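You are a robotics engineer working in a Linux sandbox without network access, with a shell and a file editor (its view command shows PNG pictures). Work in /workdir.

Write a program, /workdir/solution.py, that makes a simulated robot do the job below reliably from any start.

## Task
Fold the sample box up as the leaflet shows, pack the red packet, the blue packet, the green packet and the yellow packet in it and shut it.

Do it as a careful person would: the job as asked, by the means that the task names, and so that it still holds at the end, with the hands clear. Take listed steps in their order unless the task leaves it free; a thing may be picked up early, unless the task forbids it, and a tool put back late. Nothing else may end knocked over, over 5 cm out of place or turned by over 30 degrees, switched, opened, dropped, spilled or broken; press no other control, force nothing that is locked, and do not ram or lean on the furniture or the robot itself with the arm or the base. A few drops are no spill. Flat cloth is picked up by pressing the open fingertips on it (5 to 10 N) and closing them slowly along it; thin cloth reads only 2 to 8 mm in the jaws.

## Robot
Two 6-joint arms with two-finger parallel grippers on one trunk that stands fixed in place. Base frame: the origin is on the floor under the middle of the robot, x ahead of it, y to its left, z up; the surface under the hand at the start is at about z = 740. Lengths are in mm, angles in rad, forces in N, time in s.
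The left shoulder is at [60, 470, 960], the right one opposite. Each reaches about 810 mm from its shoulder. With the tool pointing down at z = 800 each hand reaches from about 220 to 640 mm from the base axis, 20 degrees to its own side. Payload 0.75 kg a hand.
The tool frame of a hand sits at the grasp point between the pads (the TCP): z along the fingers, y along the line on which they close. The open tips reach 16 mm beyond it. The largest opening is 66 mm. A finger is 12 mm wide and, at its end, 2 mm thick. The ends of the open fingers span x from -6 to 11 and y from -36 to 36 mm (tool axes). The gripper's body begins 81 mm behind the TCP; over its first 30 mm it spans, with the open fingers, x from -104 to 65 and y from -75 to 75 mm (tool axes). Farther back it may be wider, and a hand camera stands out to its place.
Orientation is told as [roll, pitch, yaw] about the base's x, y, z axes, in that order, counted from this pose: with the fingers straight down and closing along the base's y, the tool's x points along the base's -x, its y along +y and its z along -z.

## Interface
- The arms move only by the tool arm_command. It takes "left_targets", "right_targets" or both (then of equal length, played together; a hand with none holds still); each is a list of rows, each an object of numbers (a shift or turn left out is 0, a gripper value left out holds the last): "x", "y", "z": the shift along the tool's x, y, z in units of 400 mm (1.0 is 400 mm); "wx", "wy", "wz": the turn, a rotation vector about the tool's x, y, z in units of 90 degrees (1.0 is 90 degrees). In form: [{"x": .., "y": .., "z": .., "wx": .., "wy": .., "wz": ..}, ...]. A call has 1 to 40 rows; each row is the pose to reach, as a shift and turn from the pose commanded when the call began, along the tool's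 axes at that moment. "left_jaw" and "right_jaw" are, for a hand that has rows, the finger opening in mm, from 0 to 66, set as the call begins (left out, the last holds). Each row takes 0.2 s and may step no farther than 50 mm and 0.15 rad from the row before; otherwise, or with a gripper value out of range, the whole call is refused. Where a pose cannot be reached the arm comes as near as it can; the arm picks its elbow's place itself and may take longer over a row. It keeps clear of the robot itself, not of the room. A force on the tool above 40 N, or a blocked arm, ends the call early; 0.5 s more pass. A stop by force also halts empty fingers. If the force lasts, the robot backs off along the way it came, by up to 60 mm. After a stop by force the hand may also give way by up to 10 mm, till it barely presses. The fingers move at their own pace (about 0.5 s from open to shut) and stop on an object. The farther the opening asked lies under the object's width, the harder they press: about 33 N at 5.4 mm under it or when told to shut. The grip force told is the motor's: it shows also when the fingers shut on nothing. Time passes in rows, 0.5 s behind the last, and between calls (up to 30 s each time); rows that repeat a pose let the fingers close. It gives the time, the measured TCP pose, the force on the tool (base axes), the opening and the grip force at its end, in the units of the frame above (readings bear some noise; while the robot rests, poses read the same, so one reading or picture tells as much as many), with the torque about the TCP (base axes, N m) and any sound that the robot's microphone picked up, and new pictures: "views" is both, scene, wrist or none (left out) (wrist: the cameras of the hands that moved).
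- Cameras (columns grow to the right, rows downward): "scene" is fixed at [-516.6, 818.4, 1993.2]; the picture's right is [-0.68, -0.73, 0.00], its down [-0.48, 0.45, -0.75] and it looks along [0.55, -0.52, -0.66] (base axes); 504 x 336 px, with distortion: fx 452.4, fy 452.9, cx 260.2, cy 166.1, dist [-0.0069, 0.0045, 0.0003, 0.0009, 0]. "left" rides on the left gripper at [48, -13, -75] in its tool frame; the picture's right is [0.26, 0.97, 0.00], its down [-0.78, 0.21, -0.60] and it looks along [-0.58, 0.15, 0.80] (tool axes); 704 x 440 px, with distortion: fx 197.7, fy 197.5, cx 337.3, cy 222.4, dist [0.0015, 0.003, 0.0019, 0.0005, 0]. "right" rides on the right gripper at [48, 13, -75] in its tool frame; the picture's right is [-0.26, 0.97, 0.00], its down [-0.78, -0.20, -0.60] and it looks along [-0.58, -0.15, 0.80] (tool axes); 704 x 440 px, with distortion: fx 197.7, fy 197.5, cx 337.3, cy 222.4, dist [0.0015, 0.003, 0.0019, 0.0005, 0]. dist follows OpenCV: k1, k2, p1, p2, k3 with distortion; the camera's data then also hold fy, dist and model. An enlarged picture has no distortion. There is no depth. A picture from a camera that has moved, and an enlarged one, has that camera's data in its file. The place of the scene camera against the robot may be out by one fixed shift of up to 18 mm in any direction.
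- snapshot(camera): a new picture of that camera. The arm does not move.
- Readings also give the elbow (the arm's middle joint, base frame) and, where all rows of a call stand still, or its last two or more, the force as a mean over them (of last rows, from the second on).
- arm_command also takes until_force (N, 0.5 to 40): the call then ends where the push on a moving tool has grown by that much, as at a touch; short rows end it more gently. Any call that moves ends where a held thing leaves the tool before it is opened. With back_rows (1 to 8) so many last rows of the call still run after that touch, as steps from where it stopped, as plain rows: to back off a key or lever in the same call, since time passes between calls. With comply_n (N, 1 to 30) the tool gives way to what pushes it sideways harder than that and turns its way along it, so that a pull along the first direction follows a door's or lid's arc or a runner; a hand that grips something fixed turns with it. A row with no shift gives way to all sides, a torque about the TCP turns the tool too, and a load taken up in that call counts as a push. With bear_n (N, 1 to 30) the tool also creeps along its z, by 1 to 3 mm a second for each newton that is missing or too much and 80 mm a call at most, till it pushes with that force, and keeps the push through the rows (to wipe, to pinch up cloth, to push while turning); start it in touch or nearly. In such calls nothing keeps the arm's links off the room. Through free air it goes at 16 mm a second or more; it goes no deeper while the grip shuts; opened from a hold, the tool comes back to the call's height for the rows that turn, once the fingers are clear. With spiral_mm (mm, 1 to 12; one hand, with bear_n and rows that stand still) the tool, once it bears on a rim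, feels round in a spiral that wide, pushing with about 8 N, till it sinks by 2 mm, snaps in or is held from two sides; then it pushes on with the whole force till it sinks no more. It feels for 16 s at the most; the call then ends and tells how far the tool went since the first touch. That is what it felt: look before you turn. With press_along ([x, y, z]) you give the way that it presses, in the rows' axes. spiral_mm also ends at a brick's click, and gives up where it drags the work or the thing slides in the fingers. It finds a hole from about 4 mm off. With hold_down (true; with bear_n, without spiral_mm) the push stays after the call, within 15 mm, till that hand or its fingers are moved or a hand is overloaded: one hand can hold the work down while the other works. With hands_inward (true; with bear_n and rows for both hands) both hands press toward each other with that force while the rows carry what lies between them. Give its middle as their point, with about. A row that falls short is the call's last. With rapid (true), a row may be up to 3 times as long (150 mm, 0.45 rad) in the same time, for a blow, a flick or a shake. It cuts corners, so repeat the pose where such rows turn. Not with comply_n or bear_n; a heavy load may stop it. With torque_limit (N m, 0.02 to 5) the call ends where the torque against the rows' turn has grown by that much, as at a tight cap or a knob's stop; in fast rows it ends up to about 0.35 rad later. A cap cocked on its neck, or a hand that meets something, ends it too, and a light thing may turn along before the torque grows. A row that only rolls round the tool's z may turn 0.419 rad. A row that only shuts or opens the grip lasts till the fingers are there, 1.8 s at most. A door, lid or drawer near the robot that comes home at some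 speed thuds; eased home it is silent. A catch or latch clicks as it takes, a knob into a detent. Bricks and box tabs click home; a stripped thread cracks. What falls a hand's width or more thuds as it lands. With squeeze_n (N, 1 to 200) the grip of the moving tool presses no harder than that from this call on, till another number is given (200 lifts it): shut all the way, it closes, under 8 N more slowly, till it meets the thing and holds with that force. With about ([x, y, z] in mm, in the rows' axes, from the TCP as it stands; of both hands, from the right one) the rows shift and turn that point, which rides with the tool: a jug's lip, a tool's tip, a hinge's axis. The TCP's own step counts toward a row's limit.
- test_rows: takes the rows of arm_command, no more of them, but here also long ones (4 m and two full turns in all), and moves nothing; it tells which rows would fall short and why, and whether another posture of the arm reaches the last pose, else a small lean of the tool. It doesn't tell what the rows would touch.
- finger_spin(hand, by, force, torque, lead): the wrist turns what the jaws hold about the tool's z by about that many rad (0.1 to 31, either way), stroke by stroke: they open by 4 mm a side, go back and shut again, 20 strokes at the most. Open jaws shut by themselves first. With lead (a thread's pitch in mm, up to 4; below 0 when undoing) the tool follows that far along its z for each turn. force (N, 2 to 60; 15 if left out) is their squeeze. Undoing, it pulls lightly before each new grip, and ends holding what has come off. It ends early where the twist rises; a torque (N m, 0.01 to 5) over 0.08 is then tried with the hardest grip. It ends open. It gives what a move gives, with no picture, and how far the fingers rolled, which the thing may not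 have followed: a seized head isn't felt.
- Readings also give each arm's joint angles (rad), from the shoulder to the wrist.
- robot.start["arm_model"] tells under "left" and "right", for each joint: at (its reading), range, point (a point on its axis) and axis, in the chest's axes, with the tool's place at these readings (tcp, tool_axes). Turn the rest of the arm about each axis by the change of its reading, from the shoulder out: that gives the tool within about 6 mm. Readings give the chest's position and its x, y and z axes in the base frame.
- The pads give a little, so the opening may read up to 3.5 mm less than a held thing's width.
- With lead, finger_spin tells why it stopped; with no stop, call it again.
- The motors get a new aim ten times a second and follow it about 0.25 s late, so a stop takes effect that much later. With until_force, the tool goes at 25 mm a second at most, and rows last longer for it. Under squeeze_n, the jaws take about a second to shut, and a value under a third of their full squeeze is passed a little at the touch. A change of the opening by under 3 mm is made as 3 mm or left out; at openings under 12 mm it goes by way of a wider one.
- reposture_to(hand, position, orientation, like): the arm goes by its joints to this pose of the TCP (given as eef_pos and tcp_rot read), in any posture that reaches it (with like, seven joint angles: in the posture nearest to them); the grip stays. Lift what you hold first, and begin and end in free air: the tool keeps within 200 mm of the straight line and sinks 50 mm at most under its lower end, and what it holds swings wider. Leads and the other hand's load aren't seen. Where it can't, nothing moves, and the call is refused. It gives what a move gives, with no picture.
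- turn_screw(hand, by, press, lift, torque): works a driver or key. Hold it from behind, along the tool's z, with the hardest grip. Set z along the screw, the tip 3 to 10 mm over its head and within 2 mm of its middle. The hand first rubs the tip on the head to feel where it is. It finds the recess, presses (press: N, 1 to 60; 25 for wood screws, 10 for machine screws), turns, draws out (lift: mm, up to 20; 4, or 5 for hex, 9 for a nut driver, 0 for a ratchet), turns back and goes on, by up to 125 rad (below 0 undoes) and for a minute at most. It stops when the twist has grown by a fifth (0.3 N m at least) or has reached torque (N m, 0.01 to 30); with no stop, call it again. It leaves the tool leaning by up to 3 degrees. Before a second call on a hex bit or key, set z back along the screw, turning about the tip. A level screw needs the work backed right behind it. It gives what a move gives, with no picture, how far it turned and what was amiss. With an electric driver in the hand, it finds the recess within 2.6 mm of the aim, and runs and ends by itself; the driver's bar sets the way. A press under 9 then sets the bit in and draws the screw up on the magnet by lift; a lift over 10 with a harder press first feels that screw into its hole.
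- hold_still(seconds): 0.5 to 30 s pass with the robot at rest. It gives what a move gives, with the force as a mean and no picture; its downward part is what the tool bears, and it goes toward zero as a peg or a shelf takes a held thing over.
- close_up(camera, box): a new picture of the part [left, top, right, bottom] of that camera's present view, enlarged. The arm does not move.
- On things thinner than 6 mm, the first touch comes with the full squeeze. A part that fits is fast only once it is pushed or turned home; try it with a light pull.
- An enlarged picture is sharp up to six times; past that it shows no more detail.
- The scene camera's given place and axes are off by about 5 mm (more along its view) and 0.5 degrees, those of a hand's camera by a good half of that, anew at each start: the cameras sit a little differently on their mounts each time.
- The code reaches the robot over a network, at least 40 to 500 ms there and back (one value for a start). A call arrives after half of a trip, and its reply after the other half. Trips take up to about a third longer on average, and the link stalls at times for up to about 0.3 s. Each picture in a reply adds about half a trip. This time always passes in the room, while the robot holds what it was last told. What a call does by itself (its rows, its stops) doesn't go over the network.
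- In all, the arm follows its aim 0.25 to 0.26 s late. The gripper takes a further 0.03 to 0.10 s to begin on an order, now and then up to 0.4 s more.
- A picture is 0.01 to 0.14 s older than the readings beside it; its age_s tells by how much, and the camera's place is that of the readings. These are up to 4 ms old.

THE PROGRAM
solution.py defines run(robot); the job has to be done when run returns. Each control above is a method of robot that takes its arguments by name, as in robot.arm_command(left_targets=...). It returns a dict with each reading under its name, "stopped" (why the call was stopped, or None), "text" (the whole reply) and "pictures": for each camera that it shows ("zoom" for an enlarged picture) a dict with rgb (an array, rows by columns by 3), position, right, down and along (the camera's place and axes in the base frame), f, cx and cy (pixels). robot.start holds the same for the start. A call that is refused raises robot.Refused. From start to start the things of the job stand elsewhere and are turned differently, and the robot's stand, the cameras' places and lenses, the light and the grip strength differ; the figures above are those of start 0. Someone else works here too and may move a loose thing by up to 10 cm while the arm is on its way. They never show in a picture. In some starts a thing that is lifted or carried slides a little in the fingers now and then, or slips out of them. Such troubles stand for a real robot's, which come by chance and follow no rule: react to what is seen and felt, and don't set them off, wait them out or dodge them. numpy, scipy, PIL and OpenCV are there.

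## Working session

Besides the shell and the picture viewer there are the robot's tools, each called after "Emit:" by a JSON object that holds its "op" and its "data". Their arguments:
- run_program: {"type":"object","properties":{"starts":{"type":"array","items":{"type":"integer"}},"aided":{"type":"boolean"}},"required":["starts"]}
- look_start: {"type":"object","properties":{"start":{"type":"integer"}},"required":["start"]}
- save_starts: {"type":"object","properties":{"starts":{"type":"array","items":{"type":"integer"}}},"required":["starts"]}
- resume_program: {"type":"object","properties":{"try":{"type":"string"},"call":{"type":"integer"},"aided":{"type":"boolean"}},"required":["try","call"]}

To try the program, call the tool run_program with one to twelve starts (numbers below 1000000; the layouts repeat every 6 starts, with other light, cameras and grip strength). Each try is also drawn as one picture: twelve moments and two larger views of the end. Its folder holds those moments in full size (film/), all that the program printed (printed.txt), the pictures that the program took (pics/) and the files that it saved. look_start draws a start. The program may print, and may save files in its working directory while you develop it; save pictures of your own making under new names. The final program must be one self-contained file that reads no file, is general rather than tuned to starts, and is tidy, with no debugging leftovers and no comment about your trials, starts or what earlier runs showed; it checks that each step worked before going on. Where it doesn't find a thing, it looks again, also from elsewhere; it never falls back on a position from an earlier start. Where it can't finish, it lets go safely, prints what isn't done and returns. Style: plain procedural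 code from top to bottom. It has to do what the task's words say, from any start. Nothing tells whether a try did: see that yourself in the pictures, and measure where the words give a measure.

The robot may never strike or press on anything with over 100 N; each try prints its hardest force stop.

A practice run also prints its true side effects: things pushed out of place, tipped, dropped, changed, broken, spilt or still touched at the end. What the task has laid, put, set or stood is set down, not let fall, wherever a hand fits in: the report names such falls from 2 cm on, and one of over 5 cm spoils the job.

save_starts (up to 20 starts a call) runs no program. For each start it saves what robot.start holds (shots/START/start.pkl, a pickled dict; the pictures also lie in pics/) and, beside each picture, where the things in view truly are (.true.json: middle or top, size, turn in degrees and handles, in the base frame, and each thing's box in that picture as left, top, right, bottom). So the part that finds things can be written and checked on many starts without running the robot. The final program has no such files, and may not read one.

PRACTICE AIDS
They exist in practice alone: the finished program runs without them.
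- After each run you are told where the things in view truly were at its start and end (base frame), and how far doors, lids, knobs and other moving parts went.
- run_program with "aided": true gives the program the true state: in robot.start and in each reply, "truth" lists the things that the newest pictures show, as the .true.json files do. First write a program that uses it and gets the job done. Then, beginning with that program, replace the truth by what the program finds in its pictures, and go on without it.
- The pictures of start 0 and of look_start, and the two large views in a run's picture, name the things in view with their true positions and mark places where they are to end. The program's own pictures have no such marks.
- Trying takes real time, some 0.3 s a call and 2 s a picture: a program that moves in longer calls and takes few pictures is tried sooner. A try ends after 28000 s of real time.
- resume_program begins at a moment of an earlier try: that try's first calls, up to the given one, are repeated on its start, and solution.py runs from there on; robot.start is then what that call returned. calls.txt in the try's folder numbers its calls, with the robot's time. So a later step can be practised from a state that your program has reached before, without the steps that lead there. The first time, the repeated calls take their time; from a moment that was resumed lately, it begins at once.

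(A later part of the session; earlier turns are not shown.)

```bash
cd /workdir; cat dev/w.py; cat solution.py
```

```text
from ops import *
import ops
def see(): S['ang']=tang();S['pose']=tpose()
def hand_boxes(w):
    y=52+.35*w
    return np.array([[[-104,-y,-230],[65,y,-97]],[[22,-36,-115],[72,36,-76]],[[-16,-w/2-34,-97],[16,w/2+34,-60]]])
def hand_points(P,w):
    pts=[[x,y,z,1] for lo,hi in hand_boxes(w) for x in np.linspace(lo[0],hi[0],5) for y in np.linspace(lo[1],hi[1],4) for z in np.linspace(lo[2],hi[2],3)]
    return (np.array(pts+[[3,s*w/2,-d,1] for s in(-1,1) for d in(0,30)])@P.T)[:,:3]
def outline(n):
    P=np.array(PANELS[n][3],float);return np.vstack([np.linspace(a,b,int(np.linalg.norm(b-a)/25)+2)[:-1] for a,b in zip(P,np.roll(P,-1,0))])
def obstacles(ang=None,pose=None,but=()):
    F=panel_frames(S['pose'] if pose is None else pose,S['ang'] if ang is None else ang)
    pts=np.vstack([outline(n)@F[n][:3,:2].T+F[n][:3,3] for n in NAMES if n not in but])
    pk=[np.array(t['centre'])+rz(rad(t['yaw']))@[x,y,13] for k,t in S['truth'].items() if k.endswith('packet') and 'goal' not in k for x in(-38,0,38) for y in(-23,23)]
    return np.vstack([pts[pts[:,2]>TABLE+8],*pk])
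def gap(P,w,points):
    if not len(points): return 999.
    Y=(points-P[:3,3])@P[:3,:3];B=hand_boxes(w)
    return np.maximum(B[:,0,None]-Y,Y-B[:,1,None]).max(-1).min()
def risk(h,poses,w,points):
    c=0
    for P in poses:
        c=max(c,strain(h,P,w))
        if c<np.inf: c=max(c,(max(0,22-gap(P,w,points))/10)**2)
    return c
def choose(tag,cost,*options):
    o=min(itertools.product(*options),key=lambda o:cost(*o));print(tag,o,round(cost(*o),1));return o
def slant(ty,tx,k):
    """tool axes leaning ty along the box and tx across it, the fingers closing along the box"""
    t=rad(ty);return (boxframe(S['pose'])@T(ry(-rad(tx)),[0,0,0])@tool((0,0,0),(0,np.sin(t),-np.cos(t)),(0,k*np.cos(t),k*np.sin(t))))[:3,:3]
def finger_points(w=0,side=0):
    ys=lambda d:(-2-.36*d,2+.36*d) if side==0 else (side*w/2,side*(w/2+2+.36*d))
    return np.array([[x,y,1-d] for d in np.arange(0,56,2.5) for x in(-2.5-.2*d,9+.1*d) for y in ys(d)])
def touch(n,ang,R,u,v,face=-1,w=0,side=0):
    """tip pose with the finger against one face of a panel, its end over the point u,v"""
    F=panel_frames(S['pose'],dict(S['ang'],**ang))[n];m=-face*F[:3,2];end=np.array([3.3,side*w/2,1])
    X=(finger_points(w,side)-end)@R.T;L=X@F[:3,:2]+[u,v];P=np.array(PANELS[n][3],float);D=np.roll(P,-1,0)-P
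    on=(((L[:,None]-P)*np.column_stack([D[:,1],-D[:,0]])).sum(-1)<0).all(1);on[:4]=True
    return T(R,(F@[u,v,face*HALF,1])[:3]-m*(X[on]@m).max()-R@end),m
INW={'left':-1,'right':1}
def hold(h,spots,others=(),F=22):
    pts=np.vstack([obstacles()]+[hand_points(P,w) for P,w in others])
    def pose(p,ty,tx,k): return touch('base',{},slant(INW[h]*ty,tx,k),*p,face=1)[0]
    P=pose(*choose('hold',lambda p,ty,tx,k:risk(h,[pose(p,ty,tx,k)],0,pts)+spots.index(p)*.2+abs(ty-20)/60+abs(tx)/60,spots,(10,20,28,35),(-10,0,10,20),(1,-1)))
    travel(h,shift(z=25)@P,**{h+'_jaw':0});go(**{h:shift(z=6)@P},step=10,free=True);go(**{h:P},step=3);press(h,F*DOWN);st(h,' hold')
def spot(h,x,y,lean): return stance(h,at(x,y,HALF),lean)@shift(-9)
def slide(h,goal,F=15):
    here=S['pose'];move=lambda f:boxframe(here+(goal-here)*f)@inv(boxframe(here))
    lean=min(range(5,46,5),key=lambda l:max(strain(h,move(f)@spot(h,0,0,l)) for f in(0,.5,1))+l/40);P=spot(h,0,0,lean)
    travel(h,shift(z=25)@P,**{h+'_jaw':66});go(**{h:shift(z=6)@P},step=10,free=True);go(**{h:P},step=3);press(h,F*DOWN);st(h,f' slide {lean}')
    k=int(np.linalg.norm((goal-here)[:2])/10)+2;d=np.r_[(goal-here)[:2],0];d/=np.linalg.norm(d)
    go(**{h:[move((i+1)/k)@P for i in range(k)]},push={h:[F*DOWN+.4*F*d]*k});st(h,' slid')
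    go(**{h:aimed(h)},push={h:0*DOWN});go(**{h:shift(z=60)@aimed(h)},free=True);st(h,' off')
def ear_path(n,R,angles):
    sx=1 if n[-1]=='+' else -1;sy=-1 if n[0]=='f' else 1;side=S['ang']['side'+n[-1]]
    out=[touch(n,{n:a,'side'+n[-1]:side+np.interp(a,[0,20,90,135],[0,4,0,-4])},R,sx*(101.5+17),sy*(78.5+44)) for a in angles]
    return [o[0] for o in out],[1.5*o[1] for o in out]
def ear_plan(h,n,top=136):
    a0=S['ang'].get(n,0);A=[a0-16,a0,*np.arange(a0+10,top,10),top];pts=obstacles(but=[n])
    R=slant(*choose(n,lambda ty,tx,k:risk(h,ear_path(n,slant(ty,tx,k),A[::4]+[top])[0],0,pts)+abs(abs(ty)-35)/20+abs(tx)/20,[INW[h]*t for t in(25,30,35,40,45)],(-8,0,8,16),(1,-1)))
    return R,*ear_path(n,R,A)
def ear(h,n,top=136,hold=8):
    R,P,F=ear_plan(h,n,top)
    travel(h,shift(z=55)@P[0],**{h+'_jaw':0});go(**{h:P[0]},step=12,free=True)
    go(**{h:P[1:4]},push={h:F[1:4]},step=8);st(h,' 20')
    go(**{h:P[4:]},push={h:F[4:]},step=8);st('both',' pushed');wait(hold)
    P,F=ear_path(n,R,np.arange(top-15,55,-15));go(**{h:P},push={h:0*DOWN});go(**{h:shift(z=55)@P[-1]},free=True);st(h,' away')
def ears(h,o,names,spots):
    hold(o,spots,[(P,0) for n in names for P in ear_plan(h,n)[1][::3]])
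    for n in names: ear(h,n);see()
def carry(goal,n='side-'):
    th=min(S['ang'][n],87.5);here=S['pose'];pts=obstacles(but=[n]);way=lambda k:[here+(goal-here)*(i+1)/k for i in range(k)]
    def cost(h,s,lean):
        P=pinch_pose(h,n,s,lean,th,25);Q=carried(h,n,P,here)
        return max(risk(h,[P,P@shift(z=-45)],36,pts),risk(h,[Q(0,p) for p in way(2)],36,[]))+lean/20+abs(s)/100
    h,s,lean=choose('carry',cost,HANDS,(0,-35,35),(0,10,20));P=pinch_pose(h,n,s,lean,th,25);c,u,o,up=hinge(n)
    travel(h,P@shift(z=-50),**{h+'_jaw':36});go(**{h:P},step=12,free=True);jaw(h,0,rows=1,squeeze_n=20)
    P=tip_pose(h);e=P[:3,1]*np.sign(P[:3,1]@o);here=here+[*(o[:2]*(e@(P[:3,3]-c))/(e@o)),0];Q=carried(h,n,aimed(h),here)
    go(**{h:[Q(0,p) for p in way(int(max(np.linalg.norm((goal-here)[:2])/14,abs(goal-here)[2]/.05))+1)]},hold=1);S['pose']=goal
    jaw(h,36,rows=1);go(**{h:aimed(h)@shift(z=-50)},step=15,free=True);st(h,' carried')
def vee(wall,flap,ang,ty,tx,k,x,v,w=None):
    """the leading fingertip on the flap, the other one on the wall below it"""
    R=slant(ty,tx,k);side=k*int(np.sign(ty+1e-6));F=panel_frames(S['pose'],dict(S['ang'],**ang))
    if w is None:
        p=(F[flap]@[x,v,-HALF,1])[:3];m=F[wall][:3,2];w=min(66,abs((m@(p-F[wall][:3,3])+HALF)/(m@R[:,1])))
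    return *touch(flap,ang,R,x,v,w=w,side=side),w
def front(h='right',o='left',n='side-',w=32,x=-40):
    pts=obstacles(but=[n,'front','top','inner']);th=S['ang'][n]
    def fork(a,tx,k,out=0):
        knee=min(a,7);return touch('inner',dict(front=a,top=knee,inner=knee),slant(np.clip(105-a-2*knee,15,36),tx,k),-55,-173-out,w=w,side=-k)
    def roll(th,phi,tx,k,w=None,r=33): return vee('front','inner',dict(front=th,top=phi*.6 if phi<150 else 90,inner=phi*.4 if phi<150 else phi-90),min(45,max(0,180-th-phi/2)),tx,k,x,-138-r,w)
    def entry(tx,k,out):
        P=fork(0,tx,k,out)[0];return shift(z=TABLE+3-(P@[3.3,-k*(w/2+2),1,1])[2])@P
    tx,k=choose('fork',lambda tx,k:risk(h,[entry(tx,k,28),fork(45,tx,k)[0],fork(90,tx,k)[0],roll(90,90,tx,k)[0],roll(90,180,tx,k)[0]],w,pts)+abs(tx)/10,(0,5,10),(1,-1))
    near=np.vstack([pts]+[hand_points(P,w) for P in(fork(90,tx,k)[0],roll(90,90,tx,k)[0],roll(90,180,tx,k)[0])])
    def grip(y,lean,j,th=th):
        c,u,out,up=hinge(n);d=out*np.cos(rad(th))+up*np.sin(rad(th));e=np.cross(u,d);along=u*np.sign(u@boxframe(S['pose'])[:3,1])
        return tool(c+along*y+d*22,-d*np.cos(rad(lean))-along*np.sin(rad(lean)),j*e)@shift(-3)
    O=choose('wall',lambda y,lean,j:risk(o,[grip(y,lean,j),grip(y,lean,j,91)],3,near)+abs(y)/50+lean/50,(-10,10,30,50),(0,10,20,30),(1,-1));G=grip(*O)
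    travel(o,G@shift(z=-50),**{o+'_jaw':36});go(**{o:G},step=12,free=True);jaw(o,0,rows=1,squeeze_n=28)
    rel=inv(boxframe(S['pose']))@tip_pose(o)
    travel(h,shift(z=25)@entry(tx,k,28),**{h+'_jaw':w});go(**{h:entry(tx,k,28)},step=10,free=True)
    c,u,_,_=hinge('side+');go(**{o:turn(u,-rad(9.5),c)@G},step=8,push={o:-1*DOWN});st(o,' tilted')
    go(**{h:entry(tx,k,0)},step=8);P,m=fork(5,tx,k);go(**{h:P},push={h:1*m},step=8)
    go(**{o:G},step=8);G=grip(*O,91);go(**{o:G},push={o:18*DOWN},step=8,hold=1);st('both',' lowered')
    c,u,_,_=hinge(n);B=tip_pose(o)@inv(turn(u,rad(91-th),inv(boxframe(S['pose']))[:3]@[*c,1])@rel) if 0 else None
    e=diff(tip_pose(o),G)[:2];print(' pose',S['pose'][:2]+e,tpose());S['pose']=tpose();S['ang'][n]=91
    for A in(range(10,46,5),range(50,91,5)):
        go(**{h:[fork(a,tx,k)[0] for a in A]},push={h:[3.5*fork(a,tx,k)[1] for a in A]});st('both',f' {A[-1]}')
    wait(4);go(**{h:[fork(a,tx,k)[0] for a in range(85,50,-5)]},push={h:0*DOWN});go(**{h:aimed(h)@shift(z=-40)},step=15,free=True);st(h,' away');see()
    f0=S['ang']['front'];Q=lambda th,phi,w=None:roll(th,phi,tx,k,w);W=60;out=shift(*(boxframe(S['pose'])[:3,1]*-40))
    go(**{h:[out@aimed(h),out@Q(f0-6,0,14)[0],Q(f0-6,0,14)[0]]},free=True,**{h+'_jaw':14})
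    go(**{h:[Q(f,0,14)[0] for f in np.linspace(f0,80,5)]});st(h,' up')
    go(**{h:Q(86,0,W)[0]},hold=1,**{h+'_jaw':W});st(h,' open')
    A=[(91,a) for a in range(10,51,10)]+[(90,60),(88,70),(85,82),(82,92),(80,102),(80,110)]
    go(**{h:[Q(*a,W)[0] for a in A]},push={h:[4.5*Q(*a,W)[1] for a in A]},hold=1);st('both',f' {A[-1]}');S['P']=(tx,k,x,G);checkpoint('over')
    latch(h,o)
def latch(h='right',o='left'):
    tx,k,x,G=S['P']
    def roll(th,phi,r,ty): return vee('front','inner',dict(front=th,top=80,inner=phi-80),ty,tx,k,x,-138-r)
    A=((82,120,34,40),(84,130,35,35),(86,140,37,30),(88,150,39,25),(89,158,40,20))
    go(**{h:[roll(*a)[0] for a in A]},push={h:2*DOWN},rate=.13,hold=1,squeeze_n=10,**{h+'_jaw':0});st('both',' squeezed')
    def grip(ty,w): return T(slant(ty,tx,k),at(x,-83+w/2,12))@shift(-3.3)
    for i in range(3):
        w=S['last'][h+'_width']
        go(**{h:grip(0,w+4)},push={h:0*DOWN},hold=1,**{h+'_jaw':w+4});st(h,' eased')
        go(**{h:[grip(3,w),grip(6,w-3),grip(9,w-6),grip(9,max(9,w-9))]},hold=1,squeeze_n=200,**{h+'_jaw':0});st(h,' rolled')
        w=S['last'][h+'_width'];go(**{h:grip(0,w)},hold=2);st(h,' level');print([l for l in S['last']['text'].split('\n') if not l.startswith(('left','right','chest','t:'))])
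        if S['last'][h+'_width']<10: break
    shot('squeezed',(0,-60,30),130)
    go(**{h:grip(0,9)},push={h:10*DOWN},hold=2);st(h,' pushed');go(**{h:grip(0,9)},push={h:0*DOWN})
    jaw(h,30,rows=1);st(h,' open');go(**{h:shift(z=80)@aimed(h)},free=True);st(h,' away');travel(h,park(h))
    go(**{o:G},push={o:0*DOWN});jaw(o,36,rows=1);go(**{o:G@shift(z=-50)},step=15,free=True);st(o,' away')
FLAP={'side':(50.,(-55,-25,0,25,55)),'wing':(42.,(198,222,246)),'tuck':(41.5,(-60,-30,0,30,60))}
def crease(n,s):
    par,pv,ax,_=PANELS[n];F=panel_frames(S['pose'],S['ang'])[par];u=F[:3,:3]@[*ax,0];up=F[:3,2]
    return (F@[*(np.array(pv)+s*np.abs(ax)),0,1])[:3],u,np.cross(up,u),up
def across(n,s,lean,k):
    """tool poses in the plane at al about a crease, the tip t from it and b to the outer side"""
    c,u,o,up=crease(n,s)
    def pose(al,t,b=0):
        d=o*np.cos(rad(al))+up*np.sin(rad(al));e=np.cross(d,u)*np.sign(np.cross(up,u)@o)
        return tool(c+d*t+e*b,-d*np.cos(rad(lean))+u*np.sin(rad(lean)),k*e)@shift(-3)
    return pose
def kids(n): return [m for m in NAMES if n in chain(m)]
def straddle(n,N=8.5,F=27,hands=HANDS):
    L,places=FLAP[n[:4]];th=rad(S['ang'].get(n,0));pts=obstacles(but=kids(n))
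    def path(s,k,w):
        X=across(n,s,0,k);b=np.sqrt((w-3*(w>65))**2-(L*np.sin(th))**2)-L*np.cos(th)
        return lambda a,up=0:shift(z=up)@X(90+a,b*np.sin(rad(a))+HALF*np.cos(rad(a))+1,w/2+.3-b*np.cos(rad(a))+HALF*np.sin(rad(a)))
    a0=np.degrees(np.arcsin(L*np.sin(th)/63))*0-2.4
    h,s,k,top=choose('straddle',lambda h,s,k,top:risk(h,[path(s,k,66)(a) for a in(0,top/2,top)],60,pts)+(54-top)/12,hands,places,(1,-1),(54,48,42))
    Q=path(s,k,66);travel(h,Q(a0,30),**{h+'_jaw':66});go(**{h:Q(a0,8)},step=15,free=True)
    go(**{h:Q(a0)},step=3);press(h,12*DOWN)
    jaw(h,44,rows=1,squeeze_n=5);Q=path(s,k,S['last'][h+'_width']);st(h,' squeeze')
    go(**{h:Q(1)},push={h:F*DOWN},rate=.04);st(h,' 1')
    go(**{h:Q(4)},rate=.03,squeeze_n=N);st(h,' 4')
    go(**{h:[Q(a) for a in np.linspace(8,top,11)]},rate=0.08);st(h,f' {top}')
    if S['last'][h+'_grip_force']>3: wait(6)
    go(**{h:[Q(a) for a in np.linspace(top,top-15,4)]},push={h:12*DOWN});jaw(h,66,rows=1)
    go(**{h:Q(top-15,40)},push={h:0*DOWN},step=12);st(h,' away')
def fold(n,want=135,hold=9,hands=HANDS):
    L,places=FLAP[n[:4]];th=S['ang'][n];here=S['pose'];pts=obstacles(but=kids(n));ends={}
    def cost(h,s,lean,k,d):
        al=th+d;flat=d<40
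        if al<55 or(flat and th<34): return np.inf
        t,b,w=grab_geometry(L,th,al);X=across(n,s,lean,k);c=risk(h,[X(al,t,b),shift(z=20)@X(al,t+45,b)],66,pts)
        if c==np.inf: return c
        Q=carried(h,n,X(al,22) if flat else X(al,t,b),here);a=start=al if flat else th
        while a<want:
            r=risk(h,[Q(min(a+8,want)-start)],3 if flat else w,pts)
            if r>4: break
            a=min(a+8,want);c=max(c,r)
        ends[h,s,lean,k,d]=a;return c+(want-a)/6+abs(lean)/40+d/30
    h,s,lean,k,d=o=choose('fold',cost,hands,places[::2],(0,-12,12),(1,-1),(0,10,20,27,34,44,50));end=ends[o];al=th+d;flat=d<40
    t,b,w=grab_geometry(L,th,al);w=abs(w);X=across(n,s,lean,k);Q=lambda dt=0,db=0:X(al,t+dt,b+db);c,u,o,up=crease(n,s)
    if flat:
        travel(h,shift(z=20)@Q(45),**{h+'_jaw':min(66,w+28)});go(**{h:Q(38)},step=15,free=True);go(**{h:Q()},step=8)
    else:
        travel(h,shift(z=20)@Q(45,6),**{h+'_jaw':min(66,w+30)});go(**{h:Q(25,7)},step=15,free=True)
        go(**{h:Q(3,6)},step=8);jaw(h,w+14,rows=1);go(**{h:Q()},step=5)
    st(h,' around');jaw(h,0 if flat else max(0,w-12),rows=1,squeeze_n=20 if flat else 12);st(h,' grip')
    P=aimed(h);start=th
    if flat:
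        P=tip_pose(h);e=P[:3,1]*np.sign(P[:3,1]@o);S['pose']=here=here+[*(o[:2]*(e@(P[:3,3]-c))/(e@o)),0];start=al
    Q=carried(h,n,P,here);R=lambda x:Q(x-start)
    go(**{h:[R(x) for x in np.linspace(start,end,int(abs(end-start)/5)+2)[1:]]},push={h:2*DOWN});wait(hold if end>120 else 4);st(h,f' held {end:.0f}')
    back=max(end*0.62+2,start if not flat else 60);back=next(x for x in np.arange(back,end+5,3) if strain(h,R(x))<np.inf);bend(h,R,end,back)
    jaw(h,min(66,S['last'][h+'_width']+26),rows=1)
    go(**{h:shift(z=10)@R(back)@shift(z=-45)},push={h:0*DOWN},step=12);st(h,' away');return h
def flap(n):
    for i in range(7):
        th=S['ang'].get(n,0)
        if th>78: return
        if th<15: straddle(n)
        else: fold(n)
        note(S['robot'].snapshot(camera='scene'));see()
def raise_lid(h='left',o='right'):
    here=S['pose'];pts=obstacles(but=kids('back'))
    def grip(n,s,lean,k): return across(n,s,lean,k)(S['ang'][n]+4,20)
    def cost(n,s,lean,k,top):
        P=grip(n,s,lean,k);Q=carried(h,'back',P,here)
        return max(risk(h,[P,P@shift(z=-45)],36,obstacles(but=[n])),risk(h,[Q(top/2),Q(top)],3,pts),risk(h,[Q(top*.5)@shift(z=-45)],36,pts))+(85-top)/15+abs(lean)/100
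    *O,top=choose('raise',cost,('wing-','wing+'),(198,222),(-40,-30,30,40),(1,-1),(85,75,65,55));P=grip(*O);Q=carried(h,'back',P,here)
    hold(o,[(40,-20),(0,-20),(60,-35),(-40,-30)],[(Q(a),3) for a in(top/2,top)])
    travel(h,P@shift(z=-50),**{h+'_jaw':36});go(**{h:P},step=12,free=True);jaw(h,0,rows=1,squeeze_n=20);st(h,' grip')
    go(**{h:[Q(a) for a in np.linspace(0,top,12)[1:]]},step=14);st('both',' raised');wait(8);st('both',' held')
    rest=top*.52;go(**{h:[Q(a) for a in np.linspace(top,rest,6)[1:]]},step=14);st('both',' back')
    jaw(h,36,rows=1);go(**{h:Q(rest)@shift(z=-50)},step=15,free=True);st(h,' away');travel(h,park(h));let_go(o);st(o,' let go')
COL=('red','blue','green','yellow')
def packet(c):
    t=S['truth'][c+' packet'];return T(rz(rad(t['yaw'])),[*t['centre'][:2],TABLE])
def move_packet(c,goal,hands=('right',)):
    A=packet(c);pts=obstacles()
    def grip(lean,k): return tool((0,0,12),(np.sin(rad(lean)),0,-np.cos(rad(lean))),(0,k,0))@shift(-3.3,0,0)
    def at_goal(j): return goal@T(rz(np.pi*j),[0,0,0])
    def cost(h,lean,k,j):
        G=grip(lean,k);return risk(h,[shift(z=z)@M@G for M in(A,at_goal(j)) for z in(0,65)],60,pts)+abs(lean)/20+diff(A,at_goal(j))[5]**2/4
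    h,lean,k,j=choose(c,cost,hands,(0,-10,10,-20,20,-28,28),(1,-1),(0,1));G=grip(lean,k);G=shift(x=np.sin(rad(lean))*8)@G;B=at_goal(j)
    travel(h,shift(z=45)@A@G,**{h+'_jaw':66});p=keep(h);print(' now',S['truth'][c+' packet']['centre'],A[:3,3]);A=packet(c)
    go(**{h:shift(z=45)@A@G},free=True);go(**{h:A@G},step=12,free=True,hold=1);st(h,' around')
    jaw(h,30,rows=1,squeeze_n=7);st(h,' grip');z=tip_pose(h)[2,3]-(A@G)[2,3]
    go(**{h:[shift(z=68)@A@G,shift(z=68)@B@G]},step=20,free=True,hold=1);st(h,' over')
    go(**{h:shift(z=8+z)@B@G},step=12,free=True);settle(h);go(**{h:shift(z=z-1)@B@G},step=4,hold=1);st(h,' down')
    jaw(h,S['last'][h+'_width']+7,rows=1);go(**{h:shift(z=65)@B@G},step=15,free=True);st(h,' up');print(inv(boxframe(S['pose']))@packet(c)[:,3])
def pack():
    for c,(x,y) in zip(COL,((43,33),(-43,33),(43,-24),(-43,-24))):
        note(S['robot'].snapshot(camera='scene'));see();move_packet(c,shift(z=HALF)@boxframe(S['pose'])@shift(x,y))

def keep(cam):
    """development: a picture stored with the true state"""
    p=note(S['robot'].snapshot(camera=cam))['pictures'][cam];S['kept']=S.get('kept',0)+1
    pickle.dump(dict(cam=cam,p=p,C=cam_pose(cam,joints(cam)) if cam in HANDS else None,truth=S['truth'],t=S['last']['t'],hands={h:(tip_pose(h),S['last'][h+'_width']) for h in HANDS}),open(f"k{S['calls']:04d}.pkl",'wb'));return p
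def shut(h='left',o='right',x=-10):
    pts=obstacles(but=kids('back'));b0=S['ang']['back']
    def lid(a,ty,tx,k): return touch('lid',dict(back=min(a,90),lid=max(a-90,0)),slant(ty,tx,k),x,np.interp(a,[50,110],[262,245]))
    O=choose('lid',lambda *O:risk(h,[lid(a,*O)[0] for a in(b0-12,65,90,135,180)],0,pts)+abs(O[0]+45)/20+abs(O[1])/20,(-35,-45,-52),(0,10,20),(1,-1))
    def horn(tx,k,w=16): return T(slant(45,tx,k),at(x,-71.5,49.5))@shift(-3.3,-k*w/2,-1)
    tx,k=choose('horn',lambda tx,k:risk(o,[horn(tx,k)],16,[])+abs(tx)/10,(0,5,10),(1,-1));H=horn(tx,k)
    travel(o,shift(z=10)@H@shift(z=-30),**{o+'_jaw':28});go(**{o:shift(z=2)@H},step=8,free=True);jaw(o,16,rows=1);go(**{o:H});press(o,25*DOWN+5*boxframe(S['pose'])[:3,1]);st(o,' horn')
    travel(h,lid(b0-12,*O)[0],high=950,**{h+'_jaw':0})
    for A in(np.linspace(b0,90,8),(100,110,120),(125,130),(135,140),(145,150),(155,160),(164,168,172)):
        go(**{h:[lid(a,*O)[0] for a in A]},push={h:[lid(a,*O)[1]*np.interp(a,[90,100,155,165],[1.8,3,3,7]) for a in A]},step=14,hold=1);st('both',f' {A[-1]}')
        if A[-1] in(120,140,160,172): shot(A[-1],(0,0,50),150)
    go(**{o:H},push={o:0*DOWN});go(**{o:H@shift(z=-40)},step=10,free=True);st('both',' horn out')
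    go(**{h:[lid(a,*O)[0] for a in(176,180)]},push={h:[8*DOWN,15*DOWN]},hold=3);st(h,' home');wait(10)
    go(**{h:aimed(h)},push={h:0*DOWN});go(**{h:shift(z=70)@aimed(h)},step=8,free=True);st(h,' off');travel(h,park(h));travel(o,park(o));wait(10);st(h,' end');shot('end',(0,0,50),150)
import sys; sys.path.insert(0,'/workdir/dev')
from w import *
def run(robot):
    restore(robot,'/workdir/runs/053_start2/ck_wings2.pkl');see()
    carry(np.array([415,-15,rad(15)]));see();travel('right',park('right'))
    raise_lid();see();pack();keep('scene');see();print(S['ang']);checkpoint('packed')
    shut()
```

```bash
cd /workdir; cat dev/ctl.py; cat dev/o.sh; cat dev/mont.py; ls runs | tail -30
```

```text
import numpy as np, cv2, pickle
from PIL import Image
from scipy.spatial.transform import Rotation as Rot
from ak import *
from vis import *
np.set_printoptions(precision=1,suppress=True,linewidth=220)
R0=np.diag([-1.,1,-1]); HANDS=('left','right'); TIP=16.
S={'truth':{},'ang':{},'n':0}; ARM={h:{} for h in HANDS}
inv=np.linalg.inv; LOG=[]
import builtins,os
if 'runs' in os.getcwd():
    def print(*a): builtins.print(*a,file=open('out.txt','a'))
def twist(v,about=np.zeros(3)):
    R=Rot.from_rotvec(v[3:6]).as_matrix();return T(R,v[:3]+about-R@about)
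def diff(A,B): return np.r_[A[:3,3]-B[:3,3],Rot.from_matrix(A[:3,:3]@B[:3,:3].T).as_rotvec()]
def shift(x=0,y=0,z=0): return T(np.eye(3),[x,y,z])
def reading(h,r=None):
    r=r or S['last'];return T(Rot.from_euler('xyz',r[h+'_tcp_rot']).as_matrix()@R0,r[h+'_eef_pos'])
def joints(h,r=None):
    r=r or S['last'];q=np.array(r[h+'_joint angles'])[[0,1,3,4,5,6]]
    J=jac(h,q)*np.r_[[1/0.1]*3,[1/0.0004]*3][:,None];e=diff(reading(h,r),fk(h,q))*np.r_[[1/0.1]*3,[1/0.0004]*3]
    return q+np.linalg.solve(J.T@J+np.eye(6)/0.0007**2,J.T@e)
def note(r):
    if 'left_eef_pos' in r: S['last']=r
    for t in r.get('truth',[]) or []: S['truth'][t['name']]=dict(t,t=S['last']['t'])
    return r
CAL_SD=np.r_[.025,.012,.012,.06,.04,.06,2.5,2.5,2.5,.004,.004,.004,15,15,4,.006,.006,.04]
STIFF=np.array([55,280,240,80,120,30.])
MID=np.array([430,0,740.])
def true_pose(h,q,cal=None):
    cal=ARM[h]['cal'] if cal is None else cal
    return twist(cal[12:],MID)@fk(h,q+cal[:6])
def cam_pose(h,q,cal=None):
    cal=ARM[h]['cal'] if cal is None else cal
    return true_pose(h,q,cal)@ARM[h]['mount']@twist(cal[6:12])
def motor(h,M,near):
    cal=ARM[h]['cal'];q=ik(h,inv(twist(cal[12:],MID))@M,None if near is None else near+cal[:6])
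    return None if q is None else q-cal[:6]
def tip_pose(h): return true_pose(h,joints(h))@shift(z=TIP)
def lag_features(h,q,s):
    J=jac(h,q);c=fk(h,q)[:3,3]-MID;K=np.eye(6);K[:3,3:]=np.cross(np.eye(3),c).T
    return np.hstack([np.diag(s),-np.diag(grav(h,q)),-np.linalg.solve(J.T@J+np.diag([1,1,1,.01,.01,.01])*1e-1,J.T@K) if False else -np.linalg.solve(J,K)])
def init(robot):
    S['robot']=Count(robot);note(robot.start)
    for h in HANDS:
        A=ARM[h];q=joints(h);A['cal']=np.zeros(18);A['views']=[];A['s']=np.zeros(6);A['bias']=np.zeros(6);A['q']=q
        A['mount']=inv(reading(h))@ortho(cam_of(robot.start['pictures'][h]))
        A['lag']=np.r_[3.5,13,8,2,2,4.5,0,2.8,3,14,5,0,np.zeros(6)]/1000
        A['lagP']=np.diag(np.r_[1e-3,2e-3,2e-3,1e-3,1e-3,1.5e-3,1e-5,.5e-3,1e-3,5e-3,5e-3,1e-5,3,3,4,.004,.004,.004]**2)
        A['cmd']=fk(h,q-A['lag'][6:12]*grav(h,q));A['cmd'][:3,:3]=R0
def command(h,q,s):
    A=ARM[h];J=jac(h,q);tau=(J[:3]+np.cross(J[3:].T,fk(h,q)[:3,2]*TIP).T).T@A.get('push',np.zeros(3))/1000
    return inv(twist(A['lag'][12:],MID))@fk(h,q+A['lag'][:6]*s-A['lag'][6:12]*grav(h,q)+A['bias']+tau/STIFF)
def learn_lag(h):
    A=ARM[h];q=joints(h);use=np.abs(A['s'])>0.99
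    if q[2]<0.5 or abs(q[4])<0.25 or not use.any(): return
    e=(A['q']-q+A['bias'])[use];Hm=lag_features(h,q,A['s'])[use]
    R=np.diag((np.array([2,3,5,4,4,4])[use]/1000)**2);Sg=Hm@A['lagP']@Hm.T+R
    if e@np.linalg.solve(Sg,e)>25: A['lagP'][12:,12:]+=np.diag([15,15,15,.02,.02,.02])**2;Sg=Hm@A['lagP']@Hm.T+R
    K=A['lagP']@Hm.T@inv(Sg);A['lag']=A['lag']+K@e;A['lagP']=A['lagP']-K@Hm@A['lagP']
def interp(A,B,f):
    d=diff(B,A);return T(Rot.from_rotvec(d[3:]*f).as_matrix()@A[:3,:3],A[:3,3]+d[:3]*f)
def row(A,B):
    D=inv(A)@B;w=Rot.from_matrix(D[:3,:3]).as_rotvec()/(np.pi/2);p=D[:3,3]/400
    return dict(zip(('x','y','z','wx','wy','wz'),[float(v) for v in np.r_[p,w]]))
def send(seq,views=None,**kw):
    fine={h:[] for h in seq};prev={h:ARM[h]['cmd'] for h in seq}
    for i in range(len(next(iter(seq.values())))):
        D=[diff(seq[h][i],prev[h]) for h in seq];k=max(int(max(np.linalg.norm(d[:3])/46,np.linalg.norm(d[3:])/0.14))+1 for d in D)
        for h in seq: fine[h]+=[interp(prev[h],seq[h][i],(j+1)/k) for j in range(k)];prev[h]=seq[h][i]
    seq=fine;N=len(next(iter(seq.values())))
    for a in range(0,N,40):
        args={h+'_targets':[row(ARM[h]['cmd'],P) for P in seq[h][a:a+40]] for h in seq}
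        if views and a+40>=N: args['views']=views
        r=note(S['robot'].arm_command(**args,**kw))
        for h in seq: ARM[h]['cmd']=seq[h][a:a+40][-1]
        LOG.append(({h:seq[h][a:a+40] for h in seq},{h:(ARM[h]['cmd'],ARM[h]['q'].copy(),ARM[h]['s'].copy()) for h in HANDS},{k:v for k,v in r.items() if k not in('pictures','truth')}));pickle.dump(LOG,open('log.pkl','wb'))
        if r['stopped'] or 'short' in r['text']: print('STOP',r['stopped'],[l for l in r['text'].split('\n') if 'short' in l])
        if r['stopped'] or 'short' in r['text']:
            for h in HANDS if r['stopped'] else seq:
                A=ARM[h];q=joints(h);g=A['lag'][6:12]*grav(h,q)
                if r['stopped'] and A.get('push',np.zeros(3))[2]>-6: q=q-np.sign(g)*np.maximum(np.abs(g)-A['lag'][:6],0)
                A['cmd']=inv(twist(A['lag'][12:],MID))@fk(h,q);A['lagP'][12:,12:]+=np.diag([6,6,6,.01,.01,.01])**2
                if h in seq: A['q']=joints(h)
            rest={h:[command(h,ARM[h]['q'],ARM[h]['s'])]*2 for h in HANDS if h not in seq}
            if rest and r['stopped']: send(rest)
            break
    return r
def aimed(h): return true_pose(h,ARM[h]['q'])@shift(z=TIP)
def go(left=None,right=None,step=28,rate=0.1,hold=0,free=False,push=None,**kw):
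    paths={h:(p if isinstance(p,list) else [p]) for h,p in(('left',left),('right',right)) if p is not None}
    n=max(len(p) for p in paths.values());seq={h:[] for h in paths};prev={h:aimed(h) for h in paths}
    for i in range(n):
        nx={h:p[min(i,len(p)-1)] for h,p in paths.items()};D=[diff(nx[h],prev[h]) for h in paths]
        k=max(1,*[int(np.ceil(max(np.linalg.norm(d[:3])/step,np.linalg.norm(d[3:])/rate)-1e-6)) for d in D])
        for h in paths:
            A=ARM[h];F0=A.get('push',np.zeros(3));F1=F0
            if push is not None and h in push: F1=np.atleast_2d(push[h]);F1=F1[min(i,len(F1)-1)]
            for j in range(k):
                M=interp(prev[h],nx[h],(j+1)/k);q=motor(h,M@shift(z=-TIP),A['q']);A['push']=F0+(F1-F0)*(j+1)/k
                if q is None or (q<LO).any() or (q>HI).any(): raise RuntimeError(f'out of reach {h} {M[:3,3]} {q}')
                dq=q-A['q'];A['s']=np.clip(A['s']+dq/0.002,-1,1);A['bias']*=np.exp(-np.abs(dq).max()/0.3);A['q']=q
                seq[h].append(command(h,q,A['s']))
        prev=nx
    for h in paths: seq[h]+=[seq[h][-1]]*hold
    r=send(seq,**kw)
    if r['stopped'] and 'held' in r['stopped']:
        h=next(iter(paths));i=int(np.argmin([np.linalg.norm(diff(P,aimed(h))*[1,1,1,100,100,100]) for P in paths[h]]))
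        cut=lambda p:p[min(i+1,len(p)-1):]
        return go(**{g:cut(p) for g,p in paths.items()},step=step,rate=rate,hold=hold,push=push and {g:cut(np.atleast_2d(f)) for g,f in push.items()})
    if r['stopped']: raise RuntimeError(r['stopped'])
    if free:
        for h in paths: learn_lag(h)
    return r
def settle(h,tol=1.0,tries=3):
    A=ARM[h]
    for i in range(tries):
        q=joints(h);e=A['q']-q;J=jac(h,q)
        if np.linalg.norm(J[:3]@e)<tol: break
        big=np.abs(e)*np.maximum(np.linalg.norm(J[:3],axis=0),100)>0.35*tol
        A['bias']+=np.where(big,e*np.where(np.sign(e)*A['s']>0.9,1,0.5),0);A['s']=np.where(big,np.sign(e),A['s'])
        send({h:[command(h,A['q'],A['s'])]*2})
    return i
def jaw(h,w,rows=3,**kw): return send({h:[ARM[h]['cmd']]*rows},**{h+'_jaw':w},**kw)
def tool(p,z,y):
    z=np.array(z,float);z/=np.linalg.norm(z);y=np.array(y,float);y-=z*(y@z);y/=np.linalg.norm(y)
    return T(np.column_stack([np.cross(y,z),y,z]),p)
def solve_cal(h):
    A=ARM[h];x=A['cal']/CAL_SD
    def res(x): return np.concatenate([L@diff(cam_pose(h,q,x*CAL_SD),C) for q,C,L in A['views']])
    for it in range(4):
        r=res(x);J=np.column_stack([(res(x+e*1e-3)-r)/1e-3 for e in np.eye(18)])
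        w=np.repeat(1/(1+(r.reshape(-1,6)**2).sum(1)/(30 if it>1 else 1e9)),6)
        Hh=J.T@(J*w[:,None])+np.eye(18);x=x-np.linalg.solve(Hh,J.T@(w*r)+x)
    A['cal']=x*CAL_SD;A['calP']=inv(Hh)*np.outer(CAL_SD,CAL_SD)
    return (res(x).reshape(-1,6)**2).sum(1)
def cal_view(h,r):
    A=ARM[h];p=r['pictures'][h];q=joints(h,r);C0=cam_pose(h,q)
    sched=[(30,1),(20,1),(12,1),(8,1),(5,1),(3,0),(2,0)]
    C,n,fr,Hh,U=fit_cam(p,C0,S['pose'],{},sched[0 if len(A['views'])<3 else 1:])
    if n>100 and fr>0.85:
        cov=inv(Hh)*9+np.diag([.2]*3+[.001]*3)**2
        A['views'].append((q,C,np.linalg.cholesky(inv(cov)).T));chi=solve_cal(h)
    d=diff(C,C0);print('cal',h,n,round(fr,2),d[:3],np.degrees(d[3:]),chi if n>100 and fr>0.85 else None)
def lean_out(h,p,deg):
    o=np.array(p)-SH[h];o[2]=0;o/=np.linalg.norm(o);return o*np.sin(np.radians(deg))+[0,0,-np.cos(np.radians(deg))]
def park(h): return tool((330,400*(1 if h=='left' else -1),960),(0,0,-1),(0,1,0))
def calibrate():
    B=boxframe(S['pose'])
    for h in HANDS: cal_view(h,S['robot'].start)
    for h,o,sy in(('left','right',1),('right','left',-1)):
        go(**{o:park(o)},free=True)
        for (x,y,z),ln,side,ya in(((-70,60,150),5,0,0),((-110,120,90),25,.3,-60),((-20,90,110),15,-.3,50),((20,0,130),40,0,-30),((-100,-20,100),10,.25,-85),((-60,50,70),35,-.25,25)):
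            p=(B@[x,y*sy+(0 if sy>0 else -40),z,1])[:3]
            for extra in range(0,60,5):
                zz=lean_out(h,p,ln+extra);zz=zz+side*sy*np.cross([0,0,1],lean_out(h,p,90));a=S['pose'][2]+np.radians(ya*sy)
                P=tool(p,zz,(-np.sin(a),np.cos(a),0));q=motor(h,P@shift(z=-TIP),None)
                if q is not None and q[2]>0.65: break
            r=go(**{h:P},free=True,hold=1,views='wrist');print('   err',diff(tip_pose(h),aimed(h))[:3]);cal_view(h,r)
        print(h,ARM[h]['cal'][:6]*1000,ARM[h]['cal'][6:9],ARM[h]['cal'][12:15],'lag',ARM[h]['lag'][:12]*1000,ARM[h]['lag'][12:15],ARM[h]['lag'][15:]*1000)
    go(right=park('right'),free=True)
# ---- development helpers
TN={'side-':'left side','side+':'right side','fear-':'left front ear','fear+':'right front ear','bear-':'left back ear','bear+':'right back ear','front':'front wall','top':'wall top','inner':'inner wall','back':'back wall','lid':'lid','tuck':'lid flap','wing-':'left lid wing','wing+':'right lid wing'}
def tang(): return {k:S['truth']['sample box '+v]['now'] for k,v in TN.items() if 'sample box '+v in S['truth']}
def tpose():
    b=S['truth']['sample box'];return np.array([*b['centre'][:2],np.radians(b['yaw'])])
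def rep(tag,*hs):
    b=S['truth']['sample box'];B=inv(boxframe(S['pose']));t=S['last']['t']
    s=f"{tag} t{t:.0f} box {b['centre']} {b['yaw']} tilt {b['tilt']} "+' '.join(f"{k}={v:.0f}"+('' if S['truth']['sample box '+TN[k]]['t']==t else '?') for k,v in tang().items() if abs(v)>0.9)
    for h in hs: s+=f" | {h[0]} tip {(B@tip_pose(h))[:3,3]} err {B[:3,:3]@diff(tip_pose(h),aimed(h))[:3]} F {B[:3,:3]@S['last'][h+'_force']} w {S['last'][h+'_width']}"
    snd=[l for l in S['last']['text'].split('\n') if 'sound' in l or 'click' in l or 'hear' in l]
    print(s,*snd)
def scene_at(X,half,name=None):
    p=S.get('scene') or S['robot'].start['pictures'].get('scene') or note(S['robot'].snapshot(camera='scene'))['pictures']['scene'];S['scene']={k:v for k,v in p.items() if k!='rgb'}
    (u,v),Y=project(p,cam_of(p),np.array(X,float));s=half*p['f']/Y[2]
    z=note(S['robot'].close_up(camera='scene',box=[int(b) for b in(max(0,u-1.5*s),max(0,v-s),min(504,u+1.5*s),min(336,v+s))]))['pictures']['zoom']
    S['n']+=1;im=z['rgb'].astype(float);im=np.clip(im*110/np.median(im),0,255).astype(np.uint8)
    cv2.putText(im,str(name),(5,20),0,0.6,(255,255,0),2);Image.fromarray(im).save(f"v{S['n']:03d}.png");return z
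def shot(name,at=(0,0,20),half=170): return scene_at((boxframe(S['pose'])@[*at,1])[:3],half,name)
def checkpoint(name):
    pickle.dump((ARM,{k:v for k,v in S.items() if k not in('robot','last')}),open(f'ck_{name}.pkl','wb'));print('checkpoint',name,'t',S['last']['t'],'call',S.get('calls'))
class Count:
    def __init__(s,r): s.r=r;s.start=r.start;s.Refused=r.Refused
    def __getattr__(s,k):
        def f(**kw):
            S['calls']=S.get('calls',0)+1;return getattr(s.r,k)(**kw)
        return f
def restore(robot,path):
    a,s=pickle.load(open(path,'rb'));ARM.update(a);S.update(s);S['robot']=Count(robot);S['n']=0;S.setdefault('calls',15);note(robot.start)
def bt(p,z,y): return boxframe(S['pose'])@tool(p,z,y)

def press(h,F,rows=2):
    A=ARM[h];A['push']=np.array(F,float);tau=jac(h,A['q'])[:3].T@A['push']/1000
    A['s']=np.where(np.abs(tau)>0.3,np.sign(tau),A['s'])
    return send({h:[command(h,A['q'],A['s'])]*rows})
def finger(p,z,y,side,w=66):
    """tip pose that puts the inner edge of one fingertip at p"""
    return bt(p,z,y)@shift(-3.3,-side*(w/2+0.3),-1)
def wshot(h,name,X=None,half=45):
    """wrist close-up round a point given in the tool frame"""
    X=np.array([3,0,16.] if X is None else X,float);p=S.get('w'+h)
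    if p is None: p=S['w'+h]={k:v for k,v in note(S['robot'].snapshot(camera=h))['pictures'][h].items() if k not in('rgb','feat')}
    (u,v),Y=project(p,ARM[h]['mount'],X);s=half*p['f']/Y[2]
    z=note(S['robot'].close_up(camera=h,box=[int(b) for b in(max(0,u-1.5*s),max(0,v-s),min(704,u+1.5*s),min(440,v+s))]))['pictures']['zoom']
    S['n']+=1;im=z['rgb'].astype(float);im=np.clip(im*110/np.median(im),0,255).astype(np.uint8)
    cv2.putText(im,str(name),(5,30),0,1,(255,255,0),2);Image.fromarray(im).save(f"v{S['n']:03d}.png");return z
def fing(h,side):
    w=S['last'][h+'_width'];return (inv(boxframe(S['pose']))@tip_pose(h)@shift(3.3,side*(w/2+0.3),1))[:3,3]
def wait(t): return note(S['robot'].hold_still(seconds=t))
d=$(ls -d /workdir/runs/* | tail -1); cut -c1-${1:-170} $d/out.txt
import sys,glob,numpy as np
from PIL import Image
d=sys.argv[1] if '/' in sys.argv[1] else sorted(glob.glob(f'/workdir/runs/{sys.argv[1]}*'))[-1]
cols=int(sys.argv[2]) if len(sys.argv)>2 else 3;w=int(sys.argv[3]) if len(sys.argv)>3 else 450
fs=sorted(glob.glob(d+'/v*.png'))
if len(sys.argv)>4: fs=[fs[i] for i in eval(sys.argv[4]) if i<len(fs)]
ims=[np.array(Image.open(f).convert('RGB').resize((w,w*2//3),Image.LANCZOS)) for f in fs]
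while len(ims)%cols: ims.append(ims[0]*0)
Image.fromarray(np.vstack([np.hstack(ims[i:i+cols]) for i in range(0,len(ims),cols)])).save('/workdir/dev/m.png');print(d,len(fs))
025_start2
026_start2
027_start2
028_start2
029_start2
030_start2
031_start2
032_start2
033_start2
034_start2
035_start2
036_start2
037_start2
038_start2
039_start2
040_start2
041_start2
042_start2
043_start2
044_start2
045_start2
046_start2
047_start2
048_start2
049_start2
050_start2
051_start2
052_start2
053_start2
054_start2
```

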